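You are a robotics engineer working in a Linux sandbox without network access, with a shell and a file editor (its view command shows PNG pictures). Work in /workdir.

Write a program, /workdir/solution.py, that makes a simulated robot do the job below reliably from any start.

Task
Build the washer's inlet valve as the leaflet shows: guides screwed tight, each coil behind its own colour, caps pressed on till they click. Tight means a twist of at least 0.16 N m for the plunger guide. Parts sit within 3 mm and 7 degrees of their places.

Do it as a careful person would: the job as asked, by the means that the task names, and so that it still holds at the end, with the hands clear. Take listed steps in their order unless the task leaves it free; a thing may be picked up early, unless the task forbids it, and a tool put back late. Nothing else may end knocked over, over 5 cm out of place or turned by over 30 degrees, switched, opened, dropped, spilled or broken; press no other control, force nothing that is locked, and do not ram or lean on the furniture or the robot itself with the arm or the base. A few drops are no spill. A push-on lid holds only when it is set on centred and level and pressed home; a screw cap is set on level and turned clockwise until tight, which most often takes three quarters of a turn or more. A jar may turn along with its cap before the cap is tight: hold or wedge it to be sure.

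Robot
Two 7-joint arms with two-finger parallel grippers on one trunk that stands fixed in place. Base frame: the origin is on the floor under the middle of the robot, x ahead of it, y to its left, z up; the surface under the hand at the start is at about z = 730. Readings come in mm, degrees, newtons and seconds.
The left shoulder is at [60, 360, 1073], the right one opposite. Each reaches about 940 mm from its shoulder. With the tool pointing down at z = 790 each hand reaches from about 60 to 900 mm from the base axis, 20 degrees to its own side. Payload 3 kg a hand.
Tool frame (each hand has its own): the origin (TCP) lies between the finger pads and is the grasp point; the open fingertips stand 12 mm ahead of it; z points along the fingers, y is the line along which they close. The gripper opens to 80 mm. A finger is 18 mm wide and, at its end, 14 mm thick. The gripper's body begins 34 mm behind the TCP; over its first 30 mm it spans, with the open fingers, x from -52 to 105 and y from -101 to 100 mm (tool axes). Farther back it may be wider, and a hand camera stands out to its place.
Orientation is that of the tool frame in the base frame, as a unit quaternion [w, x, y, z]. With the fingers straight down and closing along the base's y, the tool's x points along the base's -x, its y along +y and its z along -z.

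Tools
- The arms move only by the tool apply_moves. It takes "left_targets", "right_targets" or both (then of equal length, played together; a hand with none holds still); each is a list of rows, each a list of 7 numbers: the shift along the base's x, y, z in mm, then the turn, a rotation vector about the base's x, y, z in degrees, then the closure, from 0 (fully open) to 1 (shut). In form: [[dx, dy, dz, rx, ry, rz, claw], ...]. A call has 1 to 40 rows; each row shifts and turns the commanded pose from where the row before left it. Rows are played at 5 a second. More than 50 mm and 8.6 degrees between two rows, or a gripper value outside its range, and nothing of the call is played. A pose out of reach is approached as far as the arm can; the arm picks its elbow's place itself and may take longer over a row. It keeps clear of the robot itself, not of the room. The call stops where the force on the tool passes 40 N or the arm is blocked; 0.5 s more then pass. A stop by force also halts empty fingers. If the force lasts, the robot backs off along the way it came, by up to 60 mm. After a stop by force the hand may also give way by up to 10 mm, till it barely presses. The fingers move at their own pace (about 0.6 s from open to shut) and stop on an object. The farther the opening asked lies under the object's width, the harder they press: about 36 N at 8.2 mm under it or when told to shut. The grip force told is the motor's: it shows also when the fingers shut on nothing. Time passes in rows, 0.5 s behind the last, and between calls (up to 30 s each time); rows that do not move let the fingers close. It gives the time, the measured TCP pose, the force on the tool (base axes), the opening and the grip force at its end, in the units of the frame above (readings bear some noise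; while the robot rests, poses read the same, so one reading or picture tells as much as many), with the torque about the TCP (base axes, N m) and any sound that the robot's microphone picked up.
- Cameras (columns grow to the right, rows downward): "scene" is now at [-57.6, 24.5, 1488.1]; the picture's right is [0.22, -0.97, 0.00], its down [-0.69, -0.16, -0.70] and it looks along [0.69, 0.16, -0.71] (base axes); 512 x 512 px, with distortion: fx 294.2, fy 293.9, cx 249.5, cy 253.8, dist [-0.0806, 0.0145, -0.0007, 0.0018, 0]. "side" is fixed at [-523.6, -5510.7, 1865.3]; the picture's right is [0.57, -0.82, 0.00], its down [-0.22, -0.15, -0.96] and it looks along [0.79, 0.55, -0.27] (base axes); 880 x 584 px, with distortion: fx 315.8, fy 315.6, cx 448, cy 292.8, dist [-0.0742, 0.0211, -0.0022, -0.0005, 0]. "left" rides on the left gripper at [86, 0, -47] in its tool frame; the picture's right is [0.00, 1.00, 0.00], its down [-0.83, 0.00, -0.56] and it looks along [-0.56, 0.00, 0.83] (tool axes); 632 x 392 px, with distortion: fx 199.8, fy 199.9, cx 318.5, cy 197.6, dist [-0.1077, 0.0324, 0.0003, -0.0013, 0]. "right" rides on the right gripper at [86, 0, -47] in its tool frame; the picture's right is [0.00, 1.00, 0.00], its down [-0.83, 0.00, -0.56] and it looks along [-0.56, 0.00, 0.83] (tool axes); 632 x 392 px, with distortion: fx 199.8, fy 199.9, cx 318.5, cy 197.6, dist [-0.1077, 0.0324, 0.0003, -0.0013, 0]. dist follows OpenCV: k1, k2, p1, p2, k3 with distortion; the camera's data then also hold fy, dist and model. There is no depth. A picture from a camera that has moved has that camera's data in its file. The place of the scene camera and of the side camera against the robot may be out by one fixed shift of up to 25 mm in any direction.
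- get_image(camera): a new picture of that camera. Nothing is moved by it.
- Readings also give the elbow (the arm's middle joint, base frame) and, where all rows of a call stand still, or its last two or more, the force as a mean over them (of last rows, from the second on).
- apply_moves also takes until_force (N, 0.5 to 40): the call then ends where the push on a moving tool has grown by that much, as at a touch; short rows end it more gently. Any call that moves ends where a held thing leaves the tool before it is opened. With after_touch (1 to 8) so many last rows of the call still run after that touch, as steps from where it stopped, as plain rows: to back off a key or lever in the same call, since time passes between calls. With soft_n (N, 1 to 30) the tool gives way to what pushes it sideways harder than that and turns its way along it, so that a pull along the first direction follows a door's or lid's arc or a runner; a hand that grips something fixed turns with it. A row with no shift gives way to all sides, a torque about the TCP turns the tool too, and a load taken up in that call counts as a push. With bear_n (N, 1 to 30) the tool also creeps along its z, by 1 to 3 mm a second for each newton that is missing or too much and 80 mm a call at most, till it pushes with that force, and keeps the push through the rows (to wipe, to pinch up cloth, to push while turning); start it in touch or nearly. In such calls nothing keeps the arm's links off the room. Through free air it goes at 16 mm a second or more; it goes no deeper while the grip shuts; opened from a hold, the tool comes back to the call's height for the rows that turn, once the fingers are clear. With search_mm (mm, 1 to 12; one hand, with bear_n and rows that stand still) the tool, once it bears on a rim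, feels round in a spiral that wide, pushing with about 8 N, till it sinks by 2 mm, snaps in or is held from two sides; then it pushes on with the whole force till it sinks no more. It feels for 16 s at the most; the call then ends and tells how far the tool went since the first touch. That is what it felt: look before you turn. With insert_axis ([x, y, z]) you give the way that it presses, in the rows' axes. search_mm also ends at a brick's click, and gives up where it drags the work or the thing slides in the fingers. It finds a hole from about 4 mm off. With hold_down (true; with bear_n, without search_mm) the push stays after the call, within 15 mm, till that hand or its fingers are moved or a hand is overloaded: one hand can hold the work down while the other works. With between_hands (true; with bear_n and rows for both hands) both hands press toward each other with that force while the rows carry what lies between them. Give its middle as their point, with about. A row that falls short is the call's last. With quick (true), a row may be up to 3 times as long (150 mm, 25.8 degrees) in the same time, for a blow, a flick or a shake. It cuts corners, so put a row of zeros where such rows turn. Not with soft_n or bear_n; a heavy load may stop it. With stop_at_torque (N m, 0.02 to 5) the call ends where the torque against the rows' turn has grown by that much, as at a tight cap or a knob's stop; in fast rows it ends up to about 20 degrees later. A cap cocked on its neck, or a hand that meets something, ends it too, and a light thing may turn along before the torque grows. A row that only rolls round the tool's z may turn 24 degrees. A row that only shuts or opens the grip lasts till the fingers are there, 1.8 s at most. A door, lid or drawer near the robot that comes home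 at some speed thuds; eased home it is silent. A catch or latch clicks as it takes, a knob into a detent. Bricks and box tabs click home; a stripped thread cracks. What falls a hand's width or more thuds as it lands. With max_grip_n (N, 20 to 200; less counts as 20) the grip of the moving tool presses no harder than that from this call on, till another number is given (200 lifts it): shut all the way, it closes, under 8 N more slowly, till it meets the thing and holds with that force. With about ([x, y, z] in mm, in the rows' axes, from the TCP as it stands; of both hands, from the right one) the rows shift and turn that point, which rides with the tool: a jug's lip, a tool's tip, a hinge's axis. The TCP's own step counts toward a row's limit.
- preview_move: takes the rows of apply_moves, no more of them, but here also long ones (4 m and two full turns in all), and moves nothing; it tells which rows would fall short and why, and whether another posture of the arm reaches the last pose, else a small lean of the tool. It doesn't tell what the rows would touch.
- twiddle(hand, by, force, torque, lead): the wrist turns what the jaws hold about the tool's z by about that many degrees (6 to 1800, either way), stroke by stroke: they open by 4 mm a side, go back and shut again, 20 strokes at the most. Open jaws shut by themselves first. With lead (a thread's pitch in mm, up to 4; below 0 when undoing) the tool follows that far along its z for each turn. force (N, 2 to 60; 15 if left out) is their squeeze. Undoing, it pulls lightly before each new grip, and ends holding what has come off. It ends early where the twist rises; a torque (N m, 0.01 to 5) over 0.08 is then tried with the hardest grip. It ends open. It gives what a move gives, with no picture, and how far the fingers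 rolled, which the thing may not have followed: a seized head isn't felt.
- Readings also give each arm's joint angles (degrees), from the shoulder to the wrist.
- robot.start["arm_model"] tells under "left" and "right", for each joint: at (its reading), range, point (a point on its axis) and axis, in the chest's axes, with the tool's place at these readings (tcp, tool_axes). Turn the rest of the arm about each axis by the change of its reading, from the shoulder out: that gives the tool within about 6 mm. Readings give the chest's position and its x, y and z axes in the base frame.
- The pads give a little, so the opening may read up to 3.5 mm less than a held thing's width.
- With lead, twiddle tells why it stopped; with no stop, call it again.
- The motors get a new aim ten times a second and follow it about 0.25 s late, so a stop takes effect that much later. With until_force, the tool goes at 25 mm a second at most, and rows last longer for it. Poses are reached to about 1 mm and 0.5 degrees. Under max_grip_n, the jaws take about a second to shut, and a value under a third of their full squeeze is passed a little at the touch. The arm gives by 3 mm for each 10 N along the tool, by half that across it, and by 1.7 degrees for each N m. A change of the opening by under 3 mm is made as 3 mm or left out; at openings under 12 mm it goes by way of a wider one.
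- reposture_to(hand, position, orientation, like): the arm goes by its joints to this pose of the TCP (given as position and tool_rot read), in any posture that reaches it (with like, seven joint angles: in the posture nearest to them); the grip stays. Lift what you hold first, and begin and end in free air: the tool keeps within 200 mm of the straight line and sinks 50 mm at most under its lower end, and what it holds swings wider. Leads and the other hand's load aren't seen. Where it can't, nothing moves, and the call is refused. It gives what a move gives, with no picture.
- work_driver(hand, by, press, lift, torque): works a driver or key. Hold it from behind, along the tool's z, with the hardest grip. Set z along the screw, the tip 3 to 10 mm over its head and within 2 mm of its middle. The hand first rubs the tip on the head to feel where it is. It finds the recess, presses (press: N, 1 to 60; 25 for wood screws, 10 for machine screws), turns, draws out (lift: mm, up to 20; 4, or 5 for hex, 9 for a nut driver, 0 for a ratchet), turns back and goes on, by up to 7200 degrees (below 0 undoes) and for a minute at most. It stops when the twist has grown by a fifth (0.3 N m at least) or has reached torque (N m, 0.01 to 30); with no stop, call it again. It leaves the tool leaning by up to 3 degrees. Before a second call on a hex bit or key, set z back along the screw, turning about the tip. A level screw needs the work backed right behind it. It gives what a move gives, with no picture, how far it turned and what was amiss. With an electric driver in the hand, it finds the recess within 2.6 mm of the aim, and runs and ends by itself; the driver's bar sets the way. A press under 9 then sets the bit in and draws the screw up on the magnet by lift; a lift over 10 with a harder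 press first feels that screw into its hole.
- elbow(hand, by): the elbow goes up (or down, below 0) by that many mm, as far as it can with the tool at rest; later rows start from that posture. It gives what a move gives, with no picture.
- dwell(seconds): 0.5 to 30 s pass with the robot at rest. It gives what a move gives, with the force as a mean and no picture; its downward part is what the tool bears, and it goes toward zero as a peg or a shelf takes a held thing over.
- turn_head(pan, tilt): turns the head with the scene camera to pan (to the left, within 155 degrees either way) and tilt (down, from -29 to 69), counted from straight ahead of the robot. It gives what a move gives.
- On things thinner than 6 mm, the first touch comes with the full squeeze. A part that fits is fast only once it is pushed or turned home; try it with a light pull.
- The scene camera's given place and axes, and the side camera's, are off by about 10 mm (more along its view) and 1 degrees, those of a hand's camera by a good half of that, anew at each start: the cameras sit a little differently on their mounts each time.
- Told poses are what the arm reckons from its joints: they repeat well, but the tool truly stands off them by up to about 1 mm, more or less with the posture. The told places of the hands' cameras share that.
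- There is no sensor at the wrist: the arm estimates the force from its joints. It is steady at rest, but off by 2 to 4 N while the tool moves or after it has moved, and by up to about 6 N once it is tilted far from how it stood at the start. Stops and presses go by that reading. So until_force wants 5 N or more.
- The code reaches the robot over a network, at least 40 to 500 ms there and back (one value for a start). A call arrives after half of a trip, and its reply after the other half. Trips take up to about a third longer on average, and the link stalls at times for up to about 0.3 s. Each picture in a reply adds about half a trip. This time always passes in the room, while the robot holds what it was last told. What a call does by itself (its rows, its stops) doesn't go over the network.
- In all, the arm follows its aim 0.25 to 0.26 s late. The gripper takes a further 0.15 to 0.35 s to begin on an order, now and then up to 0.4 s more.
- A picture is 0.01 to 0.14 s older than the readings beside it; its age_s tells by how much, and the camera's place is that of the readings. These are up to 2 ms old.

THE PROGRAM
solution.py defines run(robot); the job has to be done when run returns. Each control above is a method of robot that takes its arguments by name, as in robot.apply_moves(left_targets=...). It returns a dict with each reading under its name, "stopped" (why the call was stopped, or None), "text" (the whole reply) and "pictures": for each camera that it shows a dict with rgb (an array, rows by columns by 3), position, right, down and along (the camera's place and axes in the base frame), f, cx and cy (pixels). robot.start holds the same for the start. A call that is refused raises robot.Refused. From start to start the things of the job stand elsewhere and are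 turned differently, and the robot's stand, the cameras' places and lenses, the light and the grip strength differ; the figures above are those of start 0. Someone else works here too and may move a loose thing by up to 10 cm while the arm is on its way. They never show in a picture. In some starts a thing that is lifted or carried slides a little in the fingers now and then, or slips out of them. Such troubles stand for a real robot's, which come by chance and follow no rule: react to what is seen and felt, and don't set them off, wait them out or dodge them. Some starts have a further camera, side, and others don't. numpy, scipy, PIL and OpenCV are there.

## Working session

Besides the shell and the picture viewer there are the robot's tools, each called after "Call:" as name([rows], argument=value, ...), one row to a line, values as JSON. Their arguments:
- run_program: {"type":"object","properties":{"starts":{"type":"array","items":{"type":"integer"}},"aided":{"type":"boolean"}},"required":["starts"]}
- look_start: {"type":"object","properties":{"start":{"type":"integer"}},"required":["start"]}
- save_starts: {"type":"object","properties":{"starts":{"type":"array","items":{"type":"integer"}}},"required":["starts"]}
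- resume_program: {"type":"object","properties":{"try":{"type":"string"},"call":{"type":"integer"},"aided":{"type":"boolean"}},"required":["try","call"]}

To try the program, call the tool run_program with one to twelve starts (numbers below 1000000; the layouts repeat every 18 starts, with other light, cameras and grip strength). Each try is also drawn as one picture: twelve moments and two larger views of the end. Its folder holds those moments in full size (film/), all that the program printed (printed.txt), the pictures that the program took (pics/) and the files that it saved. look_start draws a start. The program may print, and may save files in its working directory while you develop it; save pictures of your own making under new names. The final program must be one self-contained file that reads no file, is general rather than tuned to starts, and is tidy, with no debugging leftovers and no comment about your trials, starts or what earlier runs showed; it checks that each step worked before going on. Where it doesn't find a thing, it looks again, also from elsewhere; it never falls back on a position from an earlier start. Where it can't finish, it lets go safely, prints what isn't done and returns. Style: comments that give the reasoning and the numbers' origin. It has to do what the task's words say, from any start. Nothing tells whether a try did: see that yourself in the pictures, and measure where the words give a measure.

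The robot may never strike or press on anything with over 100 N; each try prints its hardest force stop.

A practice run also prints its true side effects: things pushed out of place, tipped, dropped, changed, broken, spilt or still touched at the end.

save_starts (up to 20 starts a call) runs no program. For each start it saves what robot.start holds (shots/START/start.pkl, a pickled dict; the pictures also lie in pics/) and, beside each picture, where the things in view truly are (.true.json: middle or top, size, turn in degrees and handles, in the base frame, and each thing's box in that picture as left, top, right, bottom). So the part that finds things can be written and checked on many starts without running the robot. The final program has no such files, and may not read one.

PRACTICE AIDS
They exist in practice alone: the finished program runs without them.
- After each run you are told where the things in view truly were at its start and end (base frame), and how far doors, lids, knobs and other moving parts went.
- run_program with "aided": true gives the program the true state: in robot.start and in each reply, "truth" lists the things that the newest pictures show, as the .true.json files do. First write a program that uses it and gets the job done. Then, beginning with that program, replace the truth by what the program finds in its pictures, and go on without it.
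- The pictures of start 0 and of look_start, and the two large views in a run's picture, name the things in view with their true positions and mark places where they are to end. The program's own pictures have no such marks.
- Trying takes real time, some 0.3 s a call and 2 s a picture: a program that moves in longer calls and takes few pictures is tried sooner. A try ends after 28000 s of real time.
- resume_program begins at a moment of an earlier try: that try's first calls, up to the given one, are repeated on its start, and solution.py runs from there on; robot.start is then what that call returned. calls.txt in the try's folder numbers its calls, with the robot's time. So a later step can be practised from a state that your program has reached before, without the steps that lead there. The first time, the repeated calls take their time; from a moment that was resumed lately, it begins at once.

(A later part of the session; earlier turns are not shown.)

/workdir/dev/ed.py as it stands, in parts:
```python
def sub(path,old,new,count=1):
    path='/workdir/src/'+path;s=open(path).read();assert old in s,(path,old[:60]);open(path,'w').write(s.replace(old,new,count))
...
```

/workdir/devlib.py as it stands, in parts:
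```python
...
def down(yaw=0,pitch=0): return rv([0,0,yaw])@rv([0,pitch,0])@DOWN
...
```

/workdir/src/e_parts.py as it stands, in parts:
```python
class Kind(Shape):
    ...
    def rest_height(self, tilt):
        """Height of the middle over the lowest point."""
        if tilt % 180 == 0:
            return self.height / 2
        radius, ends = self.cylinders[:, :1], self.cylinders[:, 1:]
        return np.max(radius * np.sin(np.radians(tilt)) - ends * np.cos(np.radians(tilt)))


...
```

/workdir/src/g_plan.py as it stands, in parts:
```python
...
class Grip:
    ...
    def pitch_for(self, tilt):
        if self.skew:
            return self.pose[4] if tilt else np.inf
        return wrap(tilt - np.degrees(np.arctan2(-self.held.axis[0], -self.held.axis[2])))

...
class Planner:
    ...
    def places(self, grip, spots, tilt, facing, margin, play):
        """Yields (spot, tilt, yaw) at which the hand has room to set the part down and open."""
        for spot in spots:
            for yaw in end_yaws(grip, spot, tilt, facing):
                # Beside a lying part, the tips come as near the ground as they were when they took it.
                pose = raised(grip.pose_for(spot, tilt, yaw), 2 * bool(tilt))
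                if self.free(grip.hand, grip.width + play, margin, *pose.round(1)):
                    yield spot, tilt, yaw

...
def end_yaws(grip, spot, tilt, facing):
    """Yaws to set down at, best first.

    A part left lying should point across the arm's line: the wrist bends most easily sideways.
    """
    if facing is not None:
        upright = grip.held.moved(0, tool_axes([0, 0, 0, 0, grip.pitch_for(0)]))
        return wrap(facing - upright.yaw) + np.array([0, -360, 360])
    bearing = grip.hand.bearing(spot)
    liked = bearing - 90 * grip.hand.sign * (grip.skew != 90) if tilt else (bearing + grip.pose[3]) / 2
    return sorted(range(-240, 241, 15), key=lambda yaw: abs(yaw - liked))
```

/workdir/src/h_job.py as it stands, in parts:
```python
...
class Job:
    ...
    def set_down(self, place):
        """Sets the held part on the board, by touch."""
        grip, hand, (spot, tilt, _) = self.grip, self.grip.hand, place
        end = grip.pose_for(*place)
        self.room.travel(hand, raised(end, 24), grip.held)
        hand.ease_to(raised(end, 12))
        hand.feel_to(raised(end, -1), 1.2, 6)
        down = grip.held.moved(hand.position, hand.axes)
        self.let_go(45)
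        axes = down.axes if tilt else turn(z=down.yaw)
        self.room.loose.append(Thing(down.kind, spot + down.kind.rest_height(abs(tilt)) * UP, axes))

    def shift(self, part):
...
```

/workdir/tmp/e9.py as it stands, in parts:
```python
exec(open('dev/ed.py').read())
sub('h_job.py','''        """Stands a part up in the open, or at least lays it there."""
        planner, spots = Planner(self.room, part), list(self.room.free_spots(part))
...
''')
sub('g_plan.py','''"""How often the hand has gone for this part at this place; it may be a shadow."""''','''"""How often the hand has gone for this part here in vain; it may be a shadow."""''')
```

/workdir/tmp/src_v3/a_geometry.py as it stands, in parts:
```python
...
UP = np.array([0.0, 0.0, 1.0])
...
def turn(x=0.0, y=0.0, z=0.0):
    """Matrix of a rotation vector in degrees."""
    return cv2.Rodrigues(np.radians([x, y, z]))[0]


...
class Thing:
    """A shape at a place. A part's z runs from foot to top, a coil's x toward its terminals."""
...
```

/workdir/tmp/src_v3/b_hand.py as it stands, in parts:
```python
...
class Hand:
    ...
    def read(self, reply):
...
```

```bash
cd /workdir && cat src/c_view.py src/d_bench.py src/e_parts.py
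```

```text
def sample(image, pixels):
    """The image between its pixels, at an array of (column, row) of any shape."""
    flat = pixels.reshape(-1, 2).astype(np.float32)
    grid = np.pad(flat, ((0, -len(flat) % 512 or 512), (0, 0))).reshape(-1, 512, 2)
    values = cv2.remap(image, grid, None, cv2.INTER_LINEAR)
    return values.reshape(-1, *image.shape[2:])[:len(flat)].reshape(
        pixels.shape[:-1] + image.shape[2:])


def tone(rgb):
    """In logarithms, shadows and colour casts only add a constant; 12 keeps noise in black low."""
    return np.log(rgb + 12)


class View:
    """A hand camera's picture. Its place follows from the tool's, through the calibrated mount."""

    def __init__(self, hand, picture):
        self.hand, self.position, self.axes, self.gap = hand, hand.position, hand.axes, hand.gap
        self.focus = np.float32([picture["f"], picture["fy"]])
        self.middle = np.float32([picture["cx"], picture["cy"]])
        self.dist = np.float32(picture["dist"])
        self.rgb = cv2.GaussianBlur(picture["rgb"].astype(np.float32), (0, 0), 0.6)
        self.size = np.array(self.rgb.shape[1::-1])
        # Edge direction as a doubled angle, since steel may be darker or brighter than its
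        # ground; the length levels off at 1 above 4 % contrast a pixel, clear of wood grain.
        soft = cv2.GaussianBlur(tone(self.rgb), (0, 0), 0.6)
        gx, gy = (cv2.Sobel(soft, -1, *order, scale=1 / 8) for order in ((1, 0), (0, 1)))
        power = (gx * gx + gy * gy).mean(2) + 0.04 ** 2
        self.edges = np.dstack([(gx * gx - gy * gy).mean(2), 2 * (gx * gy).mean(2)])
        self.edges /= power[..., None]

    @property
    def eye(self):
        return self.position + self.axes @ self.hand.eye

    def local(self, origin, axes):
        """A frame, told in the camera's axes."""
        camera = self.axes @ self.hand.eye_axes
        return camera.T @ (origin - self.eye), camera.T @ axes

    def lens(self, points):
        """Pixels of points in the camera's axes, by OpenCV's model; far outside if unseen."""
        k1, k2, p1, p2, _ = self.dist
        depth = np.maximum(points[..., 2], 1e-3)
        x, y = np.clip(points[..., 0] / depth, -3, 3), np.clip(points[..., 1] / depth, -3, 3)
        r = x * x + y * y
        bend = 1 + r * (k1 + k2 * r) + 2 * (p1 * y + p2 * x)
        return np.stack([x * bend + p2 * r, y * bend + p1 * r], -1) * self.focus + self.middle

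    def pixels(self, points):
        return self.lens((points - self.eye) @ (self.axes @ self.hand.eye_axes))

    def tones(self, pixels):
        return tone(sample(self.rgb, np.clip(pixels, 0, self.size - 1)))

    def inside(self, pixels):
        return ((pixels > 4) & (pixels < self.size - 5)).all(-1)

    def shows(self, points, solids=()):
        """Whether points lie in the picture, and neither behind the hand nor behind solids."""
        own = hidden((points - self.position) @ self.axes, self.hand.eye, gripper(self.gap))
        return self.inside(self.pixels(points)) & ~own & ~hidden(points, self.eye, solids)

    def seen(self, outline, solids=()):
        return outline[self.shows(outline[:, :3], solids)]

    def trace(self, outline, origin, axes):
        """Pixels of an outline whose frame is given in the camera's axes, and its normals."""
        seen = placed(outline, origin, axes)
        pixels = self.lens(seen[:, :3])
        along = unit(self.lens(seen[:, :3] + 0.1 * seen[:, 3:]) - pixels)
        return pixels, along[:, ::-1] * [-1, 1]

    def agreement(self, outline, shifts=np.zeros((1, 3))):
        """For each shift and outline point: 1 on an edge that runs along, -1 across, 0 on none."""
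        origin, axes = self.local(np.zeros(3), np.eye(3))
        nx, ny = self.trace(outline, origin, axes)[1].T
        points = np.float32(origin + outline[:, :3] @ axes.T) + np.float32(shifts @ axes.T)[:, None]
        edges = sample(self.edges, self.lens(points))
        return edges[..., 0] * (nx * nx - ny * ny) + edges[..., 1] * 2 * nx * ny

    def nearest_edges(self, pixels, normals, reach):
        """Shift along each normal to the strongest edge near by, and a weight for it."""
        shifts = np.arange(-reach - 0.75, reach + 0.76, 0.25)
        across = pixels[:, None] + shifts[:, None] * normals[:, None]
        along = normals[:, None, ::-1] * [-1, 1]
        colour = sum(sample(self.rgb, across + k * along) for k in (-1, 0, 1)) / 3
        slope = np.linalg.norm(colour[:, 4:] - colour[:, :-4], axis=2)
        before, here, after = slope[:, :-2], slope[:, 1:-1], slope[:, 2:]
        shifts = shifts[3:-3]
        peaks = here * (here >= before) * (here > after)
        best = np.arange(len(peaks)), np.argmax(peaks * np.exp(-(shifts / reach) ** 2), 1)
        bow = np.minimum(before[best] - 2 * here[best] + after[best], -1e-6)
        shift = shifts[best[1]] + 0.125 * np.clip((before[best] - after[best]) / bow, -1, 1)
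        contrast = peaks[best] / (colour.mean((1, 2)) + 30)
        return shift, contrast ** 2 / (contrast ** 2 + 0.08 ** 2)


def fit_edges(sights, spreads, reaches):
    """Small corrections that lay outlines on the pictures' edges, by robust Gauss-Newton steps.

    A sight is (view, outline, frame); frame(corrections) is the outline's frame in the camera's
    axes. spreads are the corrections' expected sizes, reaches the search widths in pixels.
    """
    x = np.zeros(len(spreads))
    stiffness = np.diag(1 / np.square(spreads))
    for reach in reaches:
        slopes, shifts, weights = [np.zeros((0, len(x)))], [[]], [[]]
        for view, outline, frame in sights:
            if len(outline):
                pixels, normals = view.trace(outline, *frame(x))
                shift, weight = view.nearest_edges(pixels, normals, reach)
                moved = [view.lens(placed(outline, *frame(x + 0.01 * e))[:, :3]) - pixels
                         for e in np.eye(len(x))]
                slopes.append((np.array(moved) * normals).sum(2).T / 0.01)
                shifts.append(shift)
                weights.append(weight)
        slopes, shifts, weights = map(np.concatenate, (slopes, shifts, weights))
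        step = np.zeros(len(x))
        for width in (0.6 * reach, 0.4 * reach, 0.3 * reach, 0.3 * reach):
            trusted = slopes.T * weights / (1 + ((shifts - slopes @ step) / width) ** 2)
            step = np.linalg.solve(trusted @ slopes + stiffness, trusted @ shifts - stiffness @ x)
        x += step
    return x


def match(thing, views, solids, shifts=np.zeros((1, 3)), most=1000):
    """For each shift: how well the thing's outline meets the pictures' edges, 1 at best."""
    found = [view.agreement(seen[::len(seen) // most + 1], shifts) for view in views
             if len(seen := view.seen(thing.outline(view.eye), solids))]
    return np.hstack(found + [np.zeros((len(shifts), 3))]).mean(1)


def scan(thing, views, solids, reach, swing=np.zeros(3), axes=np.eye(3)):
    """Tries all shifts within reach along the axes, and turns up to the swing's rotation vector."""
    step = max(1, max(reach) // 9)
    shifts = grid(*[(-far, far, step) for far in reach]) @ axes.T
    shares = np.linspace(-1, 1, 9) if np.any(swing) else [0]
    turned = [thing.shifted(0, turn(*share * (axes @ swing))) for share in shares]
    scores = np.array([match(t, views, solids, shifts, 90) - 0.02 * abs(share)
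                       for t, share in zip(turned, shares)])
    scores -= 0.04 * np.linalg.norm(shifts, axis=1) / max(reach)
    i, j = np.unravel_index(scores.argmax(), scores.shape)
    return turned[i].shifted(shifts[j])


def fit(thing, views, solids, spreads, axes=np.eye(3)):
    """Lays the outline on the edges; spreads free its shift along, and its turn about, the axes."""
    free = np.flatnonzero(spreads)

    def changed(x):
        change = np.zeros(6)
        change[free] = x
        return axes @ change[:3], turn(*axes @ change[3:])

    def frame(view, x):
        shift, spin = changed(x)
        return view.local(thing.origin + shift, spin)

    sights = [(view, placed(view.seen(thing.outline(view.eye), solids), -thing.origin, np.eye(3)),
               functools.partial(frame, view)) for view in views]
    return thing.shifted(*changed(fit_edges(sights, np.take(spreads, free), (3, 2, 1.5))))


def measure(thing, views, solids, spreads, reach, swing=np.zeros(3), axes=np.eye(3)):
    """The thing as the views show it near where it is expected, and how well it matches there."""
    thing = fit(scan(thing, views, solids, reach, swing, axes), views, solids, spreads, axes)
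    return thing, match(thing, views, solids)[0]


# The hand in the tool frame. The task gives the fingers' size and the body's span; the rest is
# measured in the hand camera's own pictures.
TIP = 12.4


def fingers(gap):
    return [box(-wide, wide, s * (gap / 2 + inner), s * (gap / 2 + outer), back, front)
            for s in (-1, 1) for wide, inner, outer, back, front in (
                (9, 0, 14.5, -7, TIP), (10, 7, 23, -20, -7), (12, 7, 29, -34, -20))]


def gripper(gap):
    """What the hand's own camera sees of it."""
    return fingers(gap) + [box(-20, 20, -102, 102, -60, -34)]


@functools.cache
def hand_points(gap):
    """The hand's surface; what lies behind the fingers is 3 mm larger all round than it is."""
    body = [box(-23, 23, -105, 105, -60, -33), box(-58, -20, -21, 21, -95, -42),
            Solid((93, 0, -67), (16, 18, 17), turn(y=-34)), box(20, 85, -18, 18, -100, -68)]
    wrist = [box(-30, 30, -105, 105, -165, -60), cylinder(48, -280, -120)]
    return np.vstack([solid.points(step) for solids, step in ((fingers(gap), 5), (body, 9), (wrist, 25))
                      for solid in solids])


def pad_outline(gap):
    """The fingertips' edges on the camera's side; the black pad ends 9.3 mm from its face."""
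    edges = []
    for s in (-1, 1):
        y = s * (gap / 2 + np.array([2.5, 7, 9.3, 14.2]))
        edges += [line((9, y[0], 8.6), (9, y[3], 8.6), 1.5),
                  line((9, y[0], -6.7), (9, y[2], -6.7), 1.5),
                  line((-8.1, y[0], -6.7), (-8.1, y[1], -6.7), 1.2),
                  line((9, y[2], 8), (9, y[2], -6), 1.5), line((9, y[3], 8), (9, y[3], -6), 2.5)]
    return np.vstack(edges)


# Board, valve body and leaflet, measured in pictures. The valve's frame lies on the board under
# the middle seat, with x from the inlet toward the seats; the board's is where the valve stands at
# first. The leaflet puts each coil behind the label of its colour.
SEATS = {"red": 64.0, "blue": 0.0, "yellow": -64.0}
INLET = -58.0
TABLE, PLATE, BLOCK = -10.0, 8.0, 30.0
# The task gives the table's height roughly; calibration finds the true one.
BOARD_HEIGHT = 730 - TABLE
LABELS = [rectangle(-92, -77.8, y - 21, y + 21, PLATE + 1, 4.5) for y in SEATS.values()]
VALVE = Shape("valve body",
              [box(-96, 40, -100, 100, 0, PLATE), box(-21.6, 21.6, -87.6, 87.6, 0, BLOCK),
               box(-46, 0, -12, 12, 0, BLOCK - 2), cylinder(15, 0, 42, INLET)]
              + [cylinder(16, 0, 38, 0, y) for y in SEATS.values()]
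              + [box(0, 48, y - 7, y + 7, PLATE, 26) for y in SEATS.values()],
              [rectangle(-96, 40, -100, 100, PLATE, 7), ring(10.7, 42.4, 3, INLET),
               rectangle(-21.6, 21.6, -87.6, 87.6, BLOCK, 4), *LABELS])
BOARD = Shape("board",
              [box(-600, 900, -900, 900, TABLE - 400, TABLE), box(-241, 99, -330, 330, TABLE, 0),
               box(-215, -97, 136, 164, 0, 12.5)],
              [rectangle(-241, 99, -330, 330, z, 1.5) for z in (TABLE, 0)]
              + [rectangle(-215, -97, 136, 164, z, 1.5) for z in (0, 12.5)]
              + [ring(5, 12.5, 1.5, x, 150) for x in (-111, -156, -201)]
              + [rectangle(-236.2, -221.8, -60.2, 60.2, 0.3, 1.5)])
# An A3 sheet that leans back by 30 degrees. Its frame lies in the middle of its lower edge, with x
# up the sheet. The solid is 6 mm larger all round for the fit's error, and covers the prop too.
LEAFLET = Shape("leaflet", [box(-20, 306, -216, 216, -90, 3)], [rectangle(0, 297, -210, 210, 0, 10)])


def spot_valve(views, board_height):
    """Looks for the valve's three coloured labels on their grey plate, in plan views of 2 mm cells."""
    labels = np.full((18, 106, 3), (200, 150, 90), np.float32)
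    labels[5:, 3:103] = 90, 98, 115
    for y, colour in zip(SEATS.values(), ((215, 70, 65), (70, 115, 190), (215, 200, 80))):
        labels[7:14, int(y / 2) + 43:int(y / 2) + 64] = colour
    labels = tone(cv2.GaussianBlur(labels, (0, 0), 0.8))
    corner = np.array([-105, -105, PLATE])
    cells = grid((200, 1000, 2), (-600, 600, 2), board_height + PLATE).reshape(401, 601, 3)
    best, valve = 0.6, None
    for view, yaw in itertools.product(views, range(-40, 41, 5)):
        points = cells @ turn(z=yaw).T
        pixels = view.pixels(points)
        plan = view.tones(pixels)
        plan -= 0.7 * plan.mean(2, keepdims=True)
        likeness = cv2.matchTemplate(
            plan, labels - 0.7 * labels.mean(2, keepdims=True), cv2.TM_CCOEFF_NORMED)
        likeness *= view.inside(pixels)[9:-8, 53:-52]
        if likeness.max() > best:
            best = likeness.max()
            found = points[np.unravel_index(likeness.argmax(), likeness.shape)]
            valve = Thing(VALVE, found - turn(z=yaw) @ corner, turn(z=yaw))
    return valve


def centre_on_pads(hand, views):
    """Shifts the camera's mount until the fingertips are seen where they are."""
    shifts = grid((-16, 16, 0.8), (-16, 16, 0.8), (-28, 28, 1.6)) @ hand.eye_axes.T
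    score = sum(v.agreement(placed(pad_outline(v.gap)[::2], v.position, v.axes),
                            -shifts @ v.axes.T).mean(1) for v in views)
    hand.eye = hand.eye + shifts[score.argmax()]


def calibrate(valve, hands, views):
    """Fits the valve's place and both cameras' mounts to the valve's and the fingertips' edges."""
    def frame(view, origin, axes, on_valve, x):
        origin, axes = view.local(origin, axes)
        shift, spin = (x[:3], x[3]) if on_valve else (np.zeros(3), 0)
        mount = x[4:].reshape(-1, 6)[hands.index(view.hand)]
        back = turn(*mount[3:]).T
        return back @ (origin + axes @ shift - mount[:3]), back @ axes @ turn(z=spin)

    for hand in hands:
        centre_on_pads(hand, [view for view in views if view.hand is hand][:3])
    # Seen through an uncalibrated camera, the valve may seem some 20 mm and 4 degrees off.
    valve = scan(valve, views[::2], [], (24, 24, 12), (0, 0, 4))
    for reaches in ((5, 4, 3), (2, 1.5)):
        sights = []
        for view in views:
            points = valve.at(VALVE.edges[:, :3])
            near = np.linalg.norm(points - view.eye, axis=1) < 330
            sights += [(view, VALVE.edges[near & view.shows(points, valve.solids)],
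                        functools.partial(frame, view, valve.origin, valve.axes, True)),
                       (view, pad_outline(view.gap),
                        functools.partial(frame, view, view.position, view.axes, False))]
        x = fit_edges(sights, [5, 5, 5, 2] + [3, 3, 3, 1, 1, 1] * len(hands), reaches)
        valve = valve.shifted(valve.axes @ x[:3], turn(z=x[3]))
        for hand, mount in zip(hands, x[4:].reshape(-1, 6)):
            hand.eye = hand.eye + hand.eye_axes @ mount[:3]
            hand.eye_axes = hand.eye_axes @ turn(*mount[3:])
    return valve


def find_leaflet(board, views):
    """Searches behind the board for the sheet's lower edge and its two sides."""
    edges = np.vstack([line((0, -210, 0), (0, 210, 0), 40)]
                      + [line((0, y, 0), (120, y, 0), 30) for y in (-210, 210)])
    best, leaflet = -1.0, Thing(LEAFLET, board.origin, board.axes @ turn(y=-60))
    for spins, shifts in ((np.arange(-30, 31, 1.5), grid((104, 330, 2), (-400, 400, 10), TABLE + 3)),
                          (np.arange(-1, 1.1, 0.5), grid((-4, 4, 1), (-30, 30, 1.5), 0))):
        base, shifts = leaflet, shifts @ turn(z=leaflet.yaw).T
        for spin in spins:
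            outline = placed(edges, base.origin, turn(z=spin) @ base.axes)
            score = sum(view.agreement(outline, shifts).mean(1) for view in views)
            if score.max() > best:
                best, leaflet = score.max(), base.shifted(shifts[score.argmax()], turn(z=spin))
    return leaflet


class Kind(Shape):
    """A part's shape: cylinders (radius, from, to) and sharp rims (radius, height) over its foot.

    Tilts are the ways it can rest other than upright.
    """

    def __init__(self, name, height, cylinders, rims, paint, tilts=(90,), reversible=False):
        self.height, self.paint, self.tilts, self.reversible = height, paint, tilts, reversible
        self.cylinders = np.array(cylinders, float) - [0, height / 2, height / 2]
        super().__init__(name, [cylinder(*c) for c in self.cylinders],
                         [ring(r, z - height / 2, 2.0) for r, z in rims])
        self.size = np.hypot(self.cylinders[:, 0].max(), height / 2)
        self.points = np.vstack([solid.points(4) for solid in self.solids])
        # For the search: 36 outline points for each elevation of the eye, which lies toward x.
        outlines = [self.outline(200 * turn(y=-e)[:, 0]) for e in np.linspace(-89, 89, 31)]
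        self.outlines = np.float32([o[np.linspace(0, len(o) - 1, 36).astype(int)] for o in outlines])

    def outline(self, eye):
        """The rims and the cylinders' contours that this eye can see."""
        edges = [self.edges]
        for radius, low, high in self.cylinders:
            if np.hypot(*eye[:2]) > radius + 5:
                graze = np.degrees(np.arccos(radius / np.hypot(*eye[:2])))
                for angle in np.radians(heading(eye) + np.array([-graze, graze])):
                    x, y = radius * np.cos(angle), radius * np.sin(angle)
                    edges.append(line((x, y, low), (x, y, high), 2.0))
        edges = np.vstack(edges)
        return edges[~hidden(edges[:, :3], eye, self.solids)]

    def rest_height(self, tilt):
        """Height of the middle over the lowest point."""
        if tilt % 180 == 0:
            return self.height / 2
        radius, ends = self.cylinders[:, :1], self.cylinders[:, 1:]
        return np.max(radius * np.sin(np.radians(tilt)) - ends * np.cos(np.radians(tilt)))


# Paints against the board's wood, in logarithms: red/green, blue/green and brightness, then how
# far each varies with the light.
PAINTS = {"black": ((-0.03, 0.10, -1.50), (0.18, 0.25, 0.40)),
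          "plain": ((-0.03, 0.05, -0.30), (0.22, 0.35, 0.75)),
          "green": ((-0.42, -0.22, -0.80), (0.22, 0.30, 0.80)),
          "orange": ((0.42, -0.42, -0.60), (0.18, 0.30, 0.70)),
          "red": ((0.63, -0.05, -1.10), (0.22, 0.22, 0.60)),
          "blue": ((-0.20, 0.50, -0.95), (0.20, 0.22, 0.50)),
          "yellow": ((0.11, -0.82, -0.80), (0.15, 0.28, 0.60))}

# Sizes as the edges show in pictures. A stepped part that lies on both its widths is tilted past
# level; a short one may also lean on an edge.
DIAPHRAGM = Kind("diaphragm", 22, [(12.3, 0.3, 3.3), (8.2, 3.3, 22)],
                 [(12.3, 0.3), (12.3, 3.3), (8.1, 22)], "black", (35, 103, 180))
PLUNGER = Kind("plunger", 36, [(4.85, 0.3, 35.7)], [(4.5, 0.3), (4.5, 35.7)], "plain",
               reversible=True)
GUIDE = Kind("guide", 62, [(19.6, 0, 27.3), (8.4, 27.3, 61)],
             [(19.6, 0), (17, 0), (19.6, 27.3), (8.4, 27.3), (7.1, 62.2)], "plain", (90, 108.5))
COILS = {colour: Kind(colour + " coil", 26, [(17.7, 0, 26)],
                      [(17.7, 0), (8.8, 0), (17.7, 26), (8.8, 26)], colour, reversible=True)
         for colour in SEATS}
CAP = Kind("cap", 13, [(11.9, 0.3, 12.8)], [(11.9, 0.3), (9, 0.3), (11.4, 13)], "green",
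           (35, 90, 180))
FILTER = Kind("filter", 44, [(9.8, 0.7, 26.5), (6.5, 26.5, 43.7)],
              [(9.7, 0.7), (9.9, 23.4), (9.9, 26.5), (6.5, 43.7)], "orange", (90, 101))


# A coil's two terminals are plates 8 mm apart that stand out by 5 mm at half its height.
TERMINALS = np.vstack([line((x0, y + aside, z0), (22.7, y + aside, z1), 0.9) for y in (-4, 4)
                       for x0, aside, z0, z1 in ((18, -0.6, 3, 3), (18, 0.6, 3, 3), (18, 0, -3, -3),
                                                 (22.7, 0, -3, 3))])
TERMINAL_FACES = np.vstack([grid((18.2, 22.2, 1), (-4, 4, 8), z) for z in (-2.5, 0, 2, 3)])


def turned_to_terminals(coil, views, solids, trust=0.0):
    """The standing coil with its x toward the terminals, which show by their edges and colour.

    They score 0.5 to 1. Trust is added at the heading that the coil is thought to have.
    """
    solids = solids + [solid.grown(1) for solid in coil.solids]
    outline = np.vstack([placed(TERMINALS, coil.origin, turn(z=yaw)) for yaw in range(360)])
    faces = np.array([coil.origin + TERMINAL_FACES @ turn(z=yaw).T for yaw in range(360)])
    total, count = np.zeros((2, 360)), np.full((2, 360), 8.0)
    for view in views:
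        tones = view.tones(view.pixels(faces))
        odd = np.linalg.norm(tones - median_filter(tones, (61, 1, 1), mode="wrap"), axis=2)
        for i, (points, score) in enumerate(((outline[:, :3], view.agreement(outline)),
                                             (faces.reshape(-1, 3), odd / (odd + 0.3)))):
            shown = view.shows(points, solids).reshape(360, -1)
            total[i] += (score.reshape(360, -1) * shown).sum(1)
            count[i] += shown.sum(1)
    score = (total / count).sum(0) + trust * (np.abs(wrap(np.arange(360) - coil.yaw)) < 4)
    return Thing(coil.kind, coil.origin, turn(z=score.argmax()))
```

```bash
cd /workdir && cat src/f_search.py; cat dev/hooks.py; cat tmp/pl3.py; cat dev/sum.py; cat dev/f.sh; cat dev/ed.py
```

```text
# How far a first guess at a loose part is off, in mm along and degrees about x, y and z.
STANDING, LYING = (3, 3, 0, 0, 0, 0), (3, 3, 1, 3, 3, 8)
PLATE_EDGES = np.vstack([rectangle(-96, 40, -100, 100, z, 1.5) for z in (0, PLATE)]
                        + [rectangle(-92, -78, y - 21, y + 21, PLATE + 1, 1.5) for y in SEATS.values()])


class Evidence:
    """A view in which the edges of things already known count neither for nor against a part."""

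    def __init__(self, view, room, others=()):
        self.view = view
        self.free = np.zeros(view.size[::-1], np.uint8)
        self.free[4:-4, 4:-4] = 1
        board, valve, leaflet = room.board, room.valve, room.leaflet
        self.board = board.solids[1].moved(*view.local(np.zeros(3), np.eye(3)))
        edges = np.vstack([board.outline(view.eye), placed(PLATE_EDGES, valve.origin, valve.axes)])
        for pixel in np.int32(view.pixels(view.seen(edges, valve.solids)[:, :3]) + 0.5):
            cv2.circle(self.free, tuple(pixel), 2, 0, -1)
        self.blank(view.pixels(leaflet.at(LEAFLET.edges[:, :3])))
        self.cover([solid.moved(view.position, view.axes) for solid in gripper(view.gap)]
                   + room.assembly()[1:] + solids_of(others))
        cells = view.pixels(board.at(grid((-220, 80, 20), (-310, 310, 20), 0)))
        cells = cells[sample(self.free, cells) > 0]
        self.wood = np.median(view.tones(cells if len(cells) > 20 else grid(300, (0, 390, 9))), 0)

    def blank(self, pixels):
        corners = [np.int32(np.clip(pixels, -2000, 2000) * 8)]
        cv2.fillPoly(self.free, corners, 0, shift=3)
        cv2.polylines(self.free, corners, True, 0, 3, shift=3)

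    def cover(self, solids):
        for solid in solids:
            pixels = np.float32(self.view.pixels(solid.points(8)))
            if self.view.inside(pixels).any():
                self.blank(cv2.convexHull(pixels)[:, 0])
        edges = np.dstack([self.view.edges, np.ones_like(self.free)])
        self.soft = cv2.GaussianBlur(edges * self.free[..., None], (0, 0), 1.3)

    def paint(self, pixels, name):
        """How well the colours at these pixels suit a paint, from 0 to 1."""
        red, green, blue = np.moveaxis(self.view.tones(pixels) - self.wood, -1, 0)
        colour = np.stack([red - green, blue - green, (red + green + blue) / 3], -1)
        usual, spread = PAINTS[name]
        return np.exp(-0.5 * np.square((colour - usual) / spread).sum(-1))


def coat(kind, angles):
    """Points on a part's painted side: on its uppermost cylinder, but on a guide's nut."""
    radius, low, high = kind.cylinders[0 if kind is GUIDE else -1]
    return np.float32([turn(z=angle) @ (radius, 0, low + share * (high - low))
                       for angle in angles for share in (0.3, 0.6)])


def painted(paint):
    """What a score is worth where the colours suit the paint so well; in shade 0.5 is usual."""
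    return np.minimum(0.25 + 1.4 * paint, 1)


def weakest(agreement, free, normals):
    """The agreement in the direction that has least: one long edge suits half of many outlines."""
    angles = np.radians(range(0, 360, 45))
    share = np.square((1 + normals @ np.float32([np.cos(angles), np.sin(angles)])) / 2)
    return ((agreement[:, None] @ share) / (free[:, None] @ share + 0.5)).min((1, 2))


def weigh(kind, centres, axes, evidence, rough=False):
    """Scores many guesses at a part: how its outline meets edges, and how its paint suits.

    Near views count most. A third of a view's worth of doubt is added, so that a guess that is
    hardly seen can't score high.
    """
    edges, seen = np.zeros(len(centres)), np.full(len(centres), 0.3)
    paint, coated = np.zeros(len(centres)), np.full(len(centres), 0.05)
    side = coat(kind, (-35, 35))
    for e in evidence:
        origin, camera = e.view.local(np.zeros(3), np.eye(3))
        middles = np.float32(origin + centres @ camera.T)
        distance = np.linalg.norm(middles, axis=1)
        use = np.flatnonzero(e.view.inside(e.view.lens(middles)) & (distance < 420))
        middles, weight = middles[use, None], np.minimum(250 / distance[use], 1.6) ** 2
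        up, sight = np.float32(axes[use] @ camera.T), -unit(middles[:, 0])
        rise = np.clip((sight * up).sum(1), -1, 1)
        toward = unit(sight - rise[:, None] * up)
        frames = np.stack([toward, np.cross(up, toward), up], 1)
        outline = kind.outlines[np.int32(15.5 + np.arcsin(rise) * 30 / np.pi)]
        points = middles + outline[..., :3] @ frames
        pixels = e.view.lens(points)
        ax, ay = np.moveaxis(unit(e.view.lens(points + outline[..., 3:] @ frames) - pixels), -1, 0)
        normals = np.stack([ay * ay - ax * ax, -2 * ax * ay], -1)
        if rough:
            found = sample(e.soft, pixels)
            agreement, free = (found[..., :2] * normals).sum(-1), found[..., 2]
        else:
            free = sample(e.free, pixels) * ~e.board.hides(
                points.reshape(-1, 3), np.zeros(3)).reshape(points.shape[:2])
            agreement = (sample(e.view.edges, pixels) * normals).sum(-1) * free
            agreement = (agreement + free * weakest(agreement, free, normals)[:, None]) / 2
        edges[use] += weight * agreement.mean(1)
        seen[use] += weight * free.mean(1)
        pixels = e.view.lens(middles + side @ frames)
        counts = sample(e.soft, pixels)[..., 2] * (weight * (1 - rise ** 2))[:, None] / len(side)
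        paint[use] += (e.paint(pixels, kind.paint) * counts).sum(1)
        coated[use] += counts.sum(1)
    return edges / seen * painted(paint / coated)


def busy_cells(cells, evidence):
    """Those cells that have an unexplained edge within 7 pixels in most views."""
    busy, seen = np.zeros(len(cells)), np.full(len(cells), 0.2)
    for e in evidence:
        strength = cv2.dilate(np.hypot(e.soft[..., 0], e.soft[..., 1]), np.ones((15, 15)))
        pixels = e.view.pixels(cells + 8 * UP)
        weight = np.minimum(250 / np.linalg.norm(cells - e.view.eye, axis=1), 1.6) ** 4
        weight *= sample(e.soft, pixels)[:, 2]
        busy += weight * sample(strength, pixels)
        seen += weight
    return cells[busy / seen > 0.3]


def guesses(kind, tilt, cells, evidence, count):
    """The best few distinct places and headings for a part that rests at this tilt."""
    headings = [0] if tilt % 180 == 0 else range(0, 180 if kind.reversible else 360, 15)
    axes = np.array([turn(z=h) @ turn(y=tilt) @ UP for h in headings])
    centres = np.repeat(cells + kind.rest_height(tilt) * UP, len(axes), axis=0)
    axes = np.tile(axes, (len(cells), 1))
    score = np.concatenate([weigh(kind, centres[i:i + 5000], axes[i:i + 5000], evidence, True)
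                            for i in range(0, len(centres) + 1, 5000)])
    for _ in range(count):
        if len(score) and score.max() > 0.12:
            best = score.argmax()
            score[np.linalg.norm(centres - centres[best], axis=1) < kind.size] = 0
            yield Thing(kind, centres[best], axes_along(axes[best]))


def overlap(part, other):
    points = np.vstack([part.origin, part.at(part.kind.points)])
    return not clear(points, [solid.grown(-2.5) for solid in other.solids])


def find_parts(wanted, cells, views, room, others=()):
    """Finds the wanted kinds over the cells: standing ones, then lying ones, then leaning ones.

    Each find is blanked out, so that a guide's tube isn't also taken for a plunger. Real parts
    score 0.4 to 0.8; shadows and lettering stay under 0.3, and so may a half hidden plunger.
    """
    def merit(part):
        """Large parts first, as small ones fit their details; leaning ones and old errors last."""
        leaning = min(abs(part.tilt - tilt) for tilt in (0, *part.kind.tilts)) > 8
        return part.score * part.kind.size ** 0.25 * 0.7 ** (room.tries(part) + leaning / 2)

    evidence, known = [Evidence(view, room, others) for view in views], room.board.solids + room.assembly()
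    wanted, found, pool = list(wanted), [], [part for part in room.loose if part not in others]
    for stage, needed in enumerate((0.5, 0.4, 0.22)):
        cells = busy_cells(cells, evidence)
        for kind in dict.fromkeys(wanted):
            places, count = cells, wanted.count(kind) + 3
            if stage == 2:
                near = np.zeros(len(cells), bool)
                for part in [part for part in pool if part.kind is kind][:count]:
                    near |= np.linalg.norm((cells - part.origin)[:, :2], axis=1) < 10
                places, count = np.vstack([cells[near] + lift * UP for lift in (-5, 0, 5)]), 1
            for tilt in ([0], [0, *kind.tilts], range(15, 90 if kind.reversible else 180, 15))[stage]:
                for part in guesses(kind, tilt, places, evidence, count):
                    near = [view for view in views if np.linalg.norm(view.eye - part.origin) < 380]
                    pool.append(fit(part, near, known, LYING if tilt % 180 else STANDING))
        while True:
            pool = [p for p in pool if p.kind in wanted and not any(overlap(p, f) for f in found)]
            for part in pool:
                part.score = weigh(part.kind, part.origin[None], part.axis[None], evidence)[0]
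            pool.sort(key=merit, reverse=True)
            best = next((p for p in pool if p.score > needed and (stage == 2 or not room.tries(p))), None)
            if not best:
                break
            found.append(best)
            wanted.remove(best.kind)
            for e in evidence:
                e.cover(best.solids)
    return found

# ---------------- dev hooks ----------------
import pickle,time,traceback,re,os
np.set_printoptions(precision=1,suppress=True,linewidth=250)
LOG=open('log.txt','w');ST=dict(truth=[],clock=0,n=0,job=None)
def log(*a): _print(f"[{ST['n']} {ST['clock']:.0f}s]",*a,file=LOG,flush=True)
class Proxy:
    def __init__(s,r): s.r=r;s.start=r.start;s.Refused=r.Refused
    def __getattr__(s,name):
        def f(**k):
            o=getattr(s.r,name)(**k);ST['n']+=1
            if 'clock' in o: ST['clock']=o['clock']
            if name=='get_image': ST['truth']=o.get('truth') or []
            if name=='preview_move' and 'fall short' in o['text']: log('  preview',o['text'][:200].replace('\n',' '))
            if name in('apply_moves','reposture_to','elbow'):
                side=k.get('hand') or ('left' if 'left_targets' in k else 'right');opt={a:b for a,b in k.items() if 'targets' not in a and a!='max_grip_n'}
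                extra=[l[:200] for l in o['text'].split('\n') if l and not l.startswith(('left_','right_','chest','clock','head ','head:','stopped','stops so')) and 'joints allow' not in l and 'played' not in l[:40]]
                with open('moves.txt','a') as m: _print(ST['n'],ST['clock'],side[0],len(k.get(side+'_targets',[])),opt,o[side+'_position'],o[side+'_finger_gap'],o[side+'_force'],o[side+'_moment'],o[side+'_joint angles'],file=m)
                if o['stopped'] or extra or 'bear_n' in opt or name!='apply_moves':
                    log('  ',side[0],name[:5],opt,'z',o[side+'_position'][2],'gap',o[side+'_finger_gap'],'F',o[side+'_force'],'M',o[side+'_moment'],'STOP '+re.sub(r'stopped in row|\(\w+ hand\): |; the commanded.*','',o['stopped'])[:150] if o['stopped'] else '',extra or '')
            return o
        return f
def kind_of(name):
    for k,K in (('cap',CAP),('guide',GUIDE),('plunger',PLUNGER),*[(c+' coil',k) for c,k in COILS.items()],('filter',FILTER),('diaphragm',DIAPHRAGM),('valve body',VALVE)):
        if k in name: return K
def true_centre(t):
    c=np.array(t['centre'],float)
    if 'valve body' in t['name']: return c+turn(z=t['yaw']+90)@[26,0,-21]
    return c-2.5*turn(z=t['yaw'])[:,1] if 'coil' in t['name'] and 'cap' not in t['name'] else c
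def nearest(part,truth=None):
    T=[t for t in (ST['truth'] if truth is None else truth) if kind_of(t['name']) is part.kind]
    return min(T,key=lambda t:np.linalg.norm(true_centre(t)-part.origin)) if T else None
def vs(part,truth=None):
    t=nearest(part,truth)
    return f"err {part.origin-true_centre(t)} tilt {part.tilt:.0f}/{t['tilt']} head {heading(part.axis) if part.tilt>8 else part.yaw-90:.0f}/{t['yaw']:.0f}" if t else ''
_vi=View.__init__
def vinit(s,hand,pic):
    _vi(s,hand,pic);s.truth=ST['truth'];s.raw=cv2.imencode('.png',pic['rgb'][:,:,::-1])[1];s.meta={k:v for k,v in pic.items() if k!='rgb'};s.n=ST['n']
View.__init__=vinit
def pv(v): return dict(side=v.hand.side,position=v.position,axes=v.axes,gap=v.gap,png=v.raw,meta=v.meta,truth=v.truth,n=v.n,eye=v.hand.eye,eye_axes=v.hand.eye_axes)
def pp(p): return (p.kind.name,p.origin,p.axes)
def ps(S): return [(s.centre,s.half,s.axes) for s in S]
def record(**k):
    with open('rec.pkl','ab') as f: pickle.dump(k,f)
_measure=measure
def measure(part,views,solids,*a,**k):
    seen,score=_measure(part,views,solids,*a,**k);st=traceback.extract_stack();who=st[-2].name
    T=[t for v in views for t in v.truth]
    d=seen.origin-part.origin
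    if who=='check_hold' and (t:=nearest(part,T)): who+=f' true {(true_centre(t)-part.origin)@views[0].axes}'.replace(' ','_')
    ang=wrap(seen.yaw-part.yaw) if part.kind is VALVE else np.degrees(np.arccos(min(1,seen.axis@part.axis)))
    log(f'  {who} {part.kind.name} v{len(views)} sc {score:.2f} moved {d} {ang:.1f}',vs(seen,T))
    record(what=st[-2].name,part=pp(part),seen=pp(seen),views=[pv(v) for v in views],solids=ps(solids),n=ST['n'],args=a)
    return seen,score
_search=Job.search
def search(s,views,*a,**k):
    t0=time.process_time();out=_search(s,views,*a,**k);R=s.room;T=[t for v in views for t in v.truth];loc=lambda p:(p-R.board.origin)@R.board.axes
    log('search',len(R.loose),'fitted',len(R.fitted),f'views {len(views)} {time.process_time()-t0:.0f}s','valve',R.valve.origin,round(R.valve.yaw,2),'leaflet',loc(R.leaflet.origin),round(R.leaflet.yaw,1))
    for p in R.loose:
        t=nearest(p,T)
        if p.score<.42 or p.tilt>8 or t and np.linalg.norm(true_centre(t)-p.origin)>2.5: log('    ',p.kind.name,loc(p.origin),f'{p.score:.2f} tilt {p.tilt:.0f}',vs(p,T))
    seen={}
    for t in T:
        if kind_of(t['name']) not in (None,VALVE): seen[t['name'],tuple(np.round(np.array(t['centre'])/8))]=t
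    for t in seen.values():
        if all(p.kind is not kind_of(t['name']) or np.linalg.norm(p.origin-true_centre(t))>5 for p in R.loose+R.valve.bears(R.fitted.values())): log('     MISS',t['name'],(true_centre(t)-R.valve.origin)@R.valve.axes,'tilt',t['tilt'])
    record(what='search',views=[pv(v) for v in views],board=pp(R.board),valve=pp(R.valve),leaflet=pp(R.leaflet),fitted=[pp(p) for p in R.fitted.values()],loose=[pp(p) for p in R.loose],n=ST['n'])
    return out
Job.search=search
_inspect=Job.inspect
def inspect(s,part):
    V=[];lr=s.room.look_round
    s.room.look_round=lambda *a:V.extend(lr(*a)) or V
    try:
        out=_inspect(s,part);T=[t for v in V for t in v.truth]
        log('  inspect',part.kind.name,f'moved {out.origin-part.origin}',vs(out,T));return out
    finally:
        del s.room.look_round
        record(what='inspect',part=pp(part),views=[pv(v) for v in V],solids=ps(s.room.solids()),n=ST['n'])
Job.inspect=inspect
_move=Planner.move
def move(s,*a,**k):
    t0=time.process_time();m=_move(s,*a,**k);room,part=s.room,s.part
    log('plan',part.kind.name,(part.origin-room.board.origin)@room.board.axes,f'{time.process_time()-t0:.0f}s',m and f'{m[0].hand.side} {m[0].pose[3:]} -> {m[0].pose_for(*m[1])[3:]} lv {m[0].level:.0f} c {m[0].contact} skew {m[0].skew} play {m[0].play}')
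    if not m: record(what='plan',views=[],part=pp(part),args=(a,k),board=pp(room.board),valve=pp(room.valve),leaflet=pp(room.leaflet),fitted=[pp(p) for p in room.fitted.values()],loose=[pp(p) for p in room.loose if p is not part],n=ST['n'])
    return m
Planner.move=move
_terminals=turned_to_terminals
def turned_to_terminals(coil,views,*a):
    out=_terminals(coil,views,*a);log('  terminals',round(out.yaw),vs(out,[t for v in views for t in v.truth]));return out
_stroke=Room.stroke
def stroke(s,*a):
    t0=time.process_time();h,run=_stroke(s,*a);log('stroke',h.side,run[0][3:],run[-1][3:],f'{time.process_time()-t0:.0f}s');return h,run
Room.stroke=stroke
DROP=0.0
_cross=Room.cross;RNG=np.random.default_rng()
def cross(s,hand,goal,load=None):
    if load is None or traceback.extract_stack()[-3].name!='mount' or RNG.random()>=DROP: return _cross(s,hand,goal,load)
    def go(*stops):
        poses=[hand.pose]
        for stop in stops: poses+=between(poses[-1],stop)
        k=int(RNG.integers(3,len(poses)+2));poses+=[poses[-1]]*4
        if k>36: k=36
        rows,aim=hand.rows(poses[1:k+3])
        for r in rows[hand.side+'_targets'][-3:]: r[6]=1-min(80,hand.gap+12)/80
        log('INJECT drop of',load.kind.name,'at',(poses[k][:3]-s.valve.origin)@s.valve.axes)
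        hand.read(hand.robot.apply_moves(**rows));hand.aim=(hand.position,hand.axes) if hand.reply['stopped'] else aim
        hand.opening=min(80,hand.gap+12);hand.stay(4);hand.jaws(0)
        raise Failed('dropped on purpose')
    hand.go=go
    try: _cross(s,hand,goal,load)
    finally: del hand.go
Room.cross=cross
_gauge=Job.gauge
def gauge(s,step,views):
    out=_gauge(s,step,views)
    if out is None: log('  gauge NONE',step.name)
    return out
Job.gauge=gauge
_run=run
_print=print
def print(*a,**k):
    log('PRINT',*a)
    _print(*a,**k)
def run(robot):
    try: _run(Proxy(robot))
    except Exception: log(traceback.format_exc());raise
    log('end')
from pl2 import *
for run in sys.argv[1:]:
  for r in recs(run):
    if r['what']!='plan': continue
    room,part=room_from(r)
    if part.tilt<8: continue
    P=Planner(room,part);spots=list(room.free_spots(part));top=np.degrees(np.arctan2(part.kind.cylinders[0,0],part.kind.height/2));t=time.time()
    for tilt in (0,top/4,top/2,90):
        m=P.move(spots,{-tilt,tilt})
        if m: break
    print(run[4:],r['n'],part.kind.name,((part.origin-room.board.origin)@room.board.axes).round(),round(part.tilt),m and (round(m[1][1]),m[0].hand.side,m[0].pose[3:].round(),m[0].pose_for(*m[1])[3:].round(),m[0].level,m[0].contact,m[0].skew,m[0].play),f'{time.time()-t:.0f}s')
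"""compact summary of run logs: failures, stops, sounds, reach problems"""
import sys,glob,re
for run in sys.argv[1:]:
  for d in sorted(glob.glob(f'/workdir/runs/{run}*')):
    L=open(d+'/log.txt').read().split('\n');print('==',d.split('/')[-1],L[-2][:40]);what='';out=[]
    for l in L:
        m=re.match(r'\[(\d+) (\d+)s\] +(.*)',l)
        if not m:
            if l.strip(): out.append('\n'+l[:160])
            continue
        n,t,s=m.groups()
        if s.startswith('plan'): what=s.split()[1][:4]+(' NONE' if s.endswith('None') else '');out.append(f'\n{n} {s[:70]}') if s.endswith('None') else 0
        elif s.startswith('PRINT'): out.append(f'\n{n} {s[6:150]}\n  ')
        elif s.startswith(('INJECT','MISS','gauge NONE')): out.append(f'{n} {s[:80]};')
        elif s.startswith('search'): out.append(f'[{n} '+'/'.join(s.split()[1:7:2])+']')
        elif 'search_mm' in s: out.append(f'{n}:{what}:SEARCH')
        elif re.search("'until_force': (6|10|12)",s) and 'STOP' in s: out.append(f'{n}:{what}:touch{re.search(r"z ([0-9]+)",s).group(1)}')
        elif 'stop_at_torque\': 0.3' in s and 'STOP' in s: out.append(f'{n}:tq')
        elif 'stop_at_torque' in s and 'torque grew' in s or 'heard: snap' in s and 'until_force' in s: pass
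        elif s.startswith(('l repos','r repos')): out.append('R')
        elif re.match(r'[lr] (apply|repos|elbow)',s): out.append(f'\n{n} {what} '+re.sub(r' M \[.*?\]','',s)[:230]+'\n  ')
    print(' ',' '.join(out).replace('\n   \n','\n'))
f () 
{ 
    awk -v a=$2 -v b=$3 '{n=substr($1,2)+0; if(n>=a&&n<=b) print}' runs/$1/log.txt | sed 's/locate_valve valve body/LV/; s/the force on the tool changed by as much as was asked/touch/' | grep -v "LV v" | cut -c1-${4:-170}
}
def sub(path,old,new,count=1):
    path='/workdir/src/'+path;s=open(path).read();assert old in s,(path,old[:60]);open(path,'w').write(s.replace(old,new,count))
def cut(path,a,b,new):
    path='/workdir/src/'+path;s=open(path).read();i=s.index(a);j=s.index(b,i) if b else len(s);open(path,'w').write(s[:i]+new+s[j:])
```

```bash
cd /workdir && python3 - <<'E'
exec(open('dev/ed.py').read())
sub('g_plan.py',"return self.pose[4] if tilt else np.inf","return self.pose[4] if abs(tilt) == 90 else np.inf")
sub('g_plan.py',"2 * bool(tilt))","2 * (abs(tilt) == 90))")
sub('g_plan.py',"""    liked = bearing - 90 * grip.hand.sign * (grip.skew != 90) if tilt else (bearing + grip.pose[3]) / 2
""","""    liked = (bearing + grip.pose[3]) / 2
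    if abs(tilt) == 90:
        liked = bearing - 90 * grip.hand.sign * (grip.skew != 90)
""")
sub('h_job.py',"""        axes = down.axes if tilt else turn(z=down.yaw)
        self.room.loose.append(Thing(down.kind, spot + down.kind.rest_height(abs(tilt)) * UP, axes))
""","""        tilt, axes = (90, down.axes) if abs(tilt) == 90 else (0, turn(z=down.yaw))
        self.room.loose.append(Thing(down.kind, spot + down.kind.rest_height(tilt) * UP, axes))
""")
E
./mk.sh; export PYTHONPATH=$PYTHONPATH:tmp; time python3 tmp/pl3.py 031_start87 031_start81 024_start74 024_start76 024_start80 023_start65 023_start67
```

```text
1831 solution.py
start87 71 diaphragm [-216.  360.    1.] 107 (24, 'left', array([88., 42.]), array([ 45., -41.]), np.float64(8.0), np.float64(18.5), 0, 14) 4s
start87 90 diaphragm [-211.  310.   11.] 98 (-12, 'left', array([-102.,  -36.]), array([-105.,   50.]), np.float64(8.0), np.float64(17.0), 0, 14) 4s
start87 108 diaphragm [-215.  304.   12.] 103 (12, 'left', array([-112.,   48.]), array([-60., -43.]), np.float64(14.0), np.float64(9.5), 0, 14) 3s
start87 127 diaphragm [-211.  314.   12.] 103 (12, 'left', array([77., 51.]), array([ 30., -40.]), np.float64(11.0), np.float64(13.5), 0, 14) 3s
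start87 146 diaphragm [-214.  305.   12.] 107 (24, 'left', array([-104.,   42.]), array([-60., -41.]), np.float64(8.0), np.float64(18.0), 0, 14) 3s
start87 673 diaphragm [-219.  310.    8.] 167 None 7s
start87 673 diaphragm [-219.  310.    8.] 167 None 7s
start81 165 plunger [118.  49.  -4.] 86 (90, 'right', array([178.,  27.]), array([135.,  23.]), np.float64(-6.299999999999997), np.float64(15.0), 0, 10) 5s
start74 71 diaphragm [-13. 361.   2.] 106 (24, 'left', array([95., 42.]), array([ 45., -39.]), np.float64(8.0), np.float64(18.0), 0, 14) 4s
start76 298 guide [ 11. 142.  18.] 109 (90, 'left', array([43.,  0.]), array([-120.,    0.]), np.float64(18.0), np.float64(19.5), 15, 14) 3s
start76 316 guide [-173.   70.   18.] 109 (16, 'left', array([48., 36.]), array([ 15., -57.]), np.float64(23.0), np.float64(18.5), 0, 14) 5s
start80 151 plunger [-187.  349.   -5.] 91 (-4, 'left', array([-88., -30.]), array([-165.,   57.]), np.float64(5.700000000000003), np.float64(8.5), 0, 14) 1s
start80 379 guide [ 45. 235.  19.] 110 (16, 'left', array([-35.,  36.]), array([-75., -58.]), np.float64(18.0), np.float64(19.0), 0, 10) 1s
start65 205 diaphragm [-47.  91.  19.] 102 (-24, 'right', array([152., -18.]), array([150.,  60.]), np.float64(8.0), np.float64(14.0), 0, 10) 3s
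start65 224 diaphragm [-166.   34.   13.] 91 (-12, 'right', array([ 54., -21.]), array([150.,  58.]), np.float64(14.0), np.float64(7.5), 0, 10) 5s
start67 239 guide [ -3. 123.  21.] 90 (-8, 'left', array([  8., -27.]), array([-15.,  55.]), np.float64(23.0), np.float64(18.5), 0, 14) 3s
start67 379 guide [-146.   62.   19.] 110 (16, 'left', array([ 6., 39.]), array([-15., -55.]), np.float64(18.0), np.float64(19.0), 0, 14) 7s
start67 471 guide [ -79. -148.   19.] 107 (16, 'right', array([ 8., 36.]), array([ 15., -55.]), np.float64(23.0), np.float64(19.0), 0, 10) 3s
real	1m13.318s
user	1m13.052s
sys	0m0.400s
```

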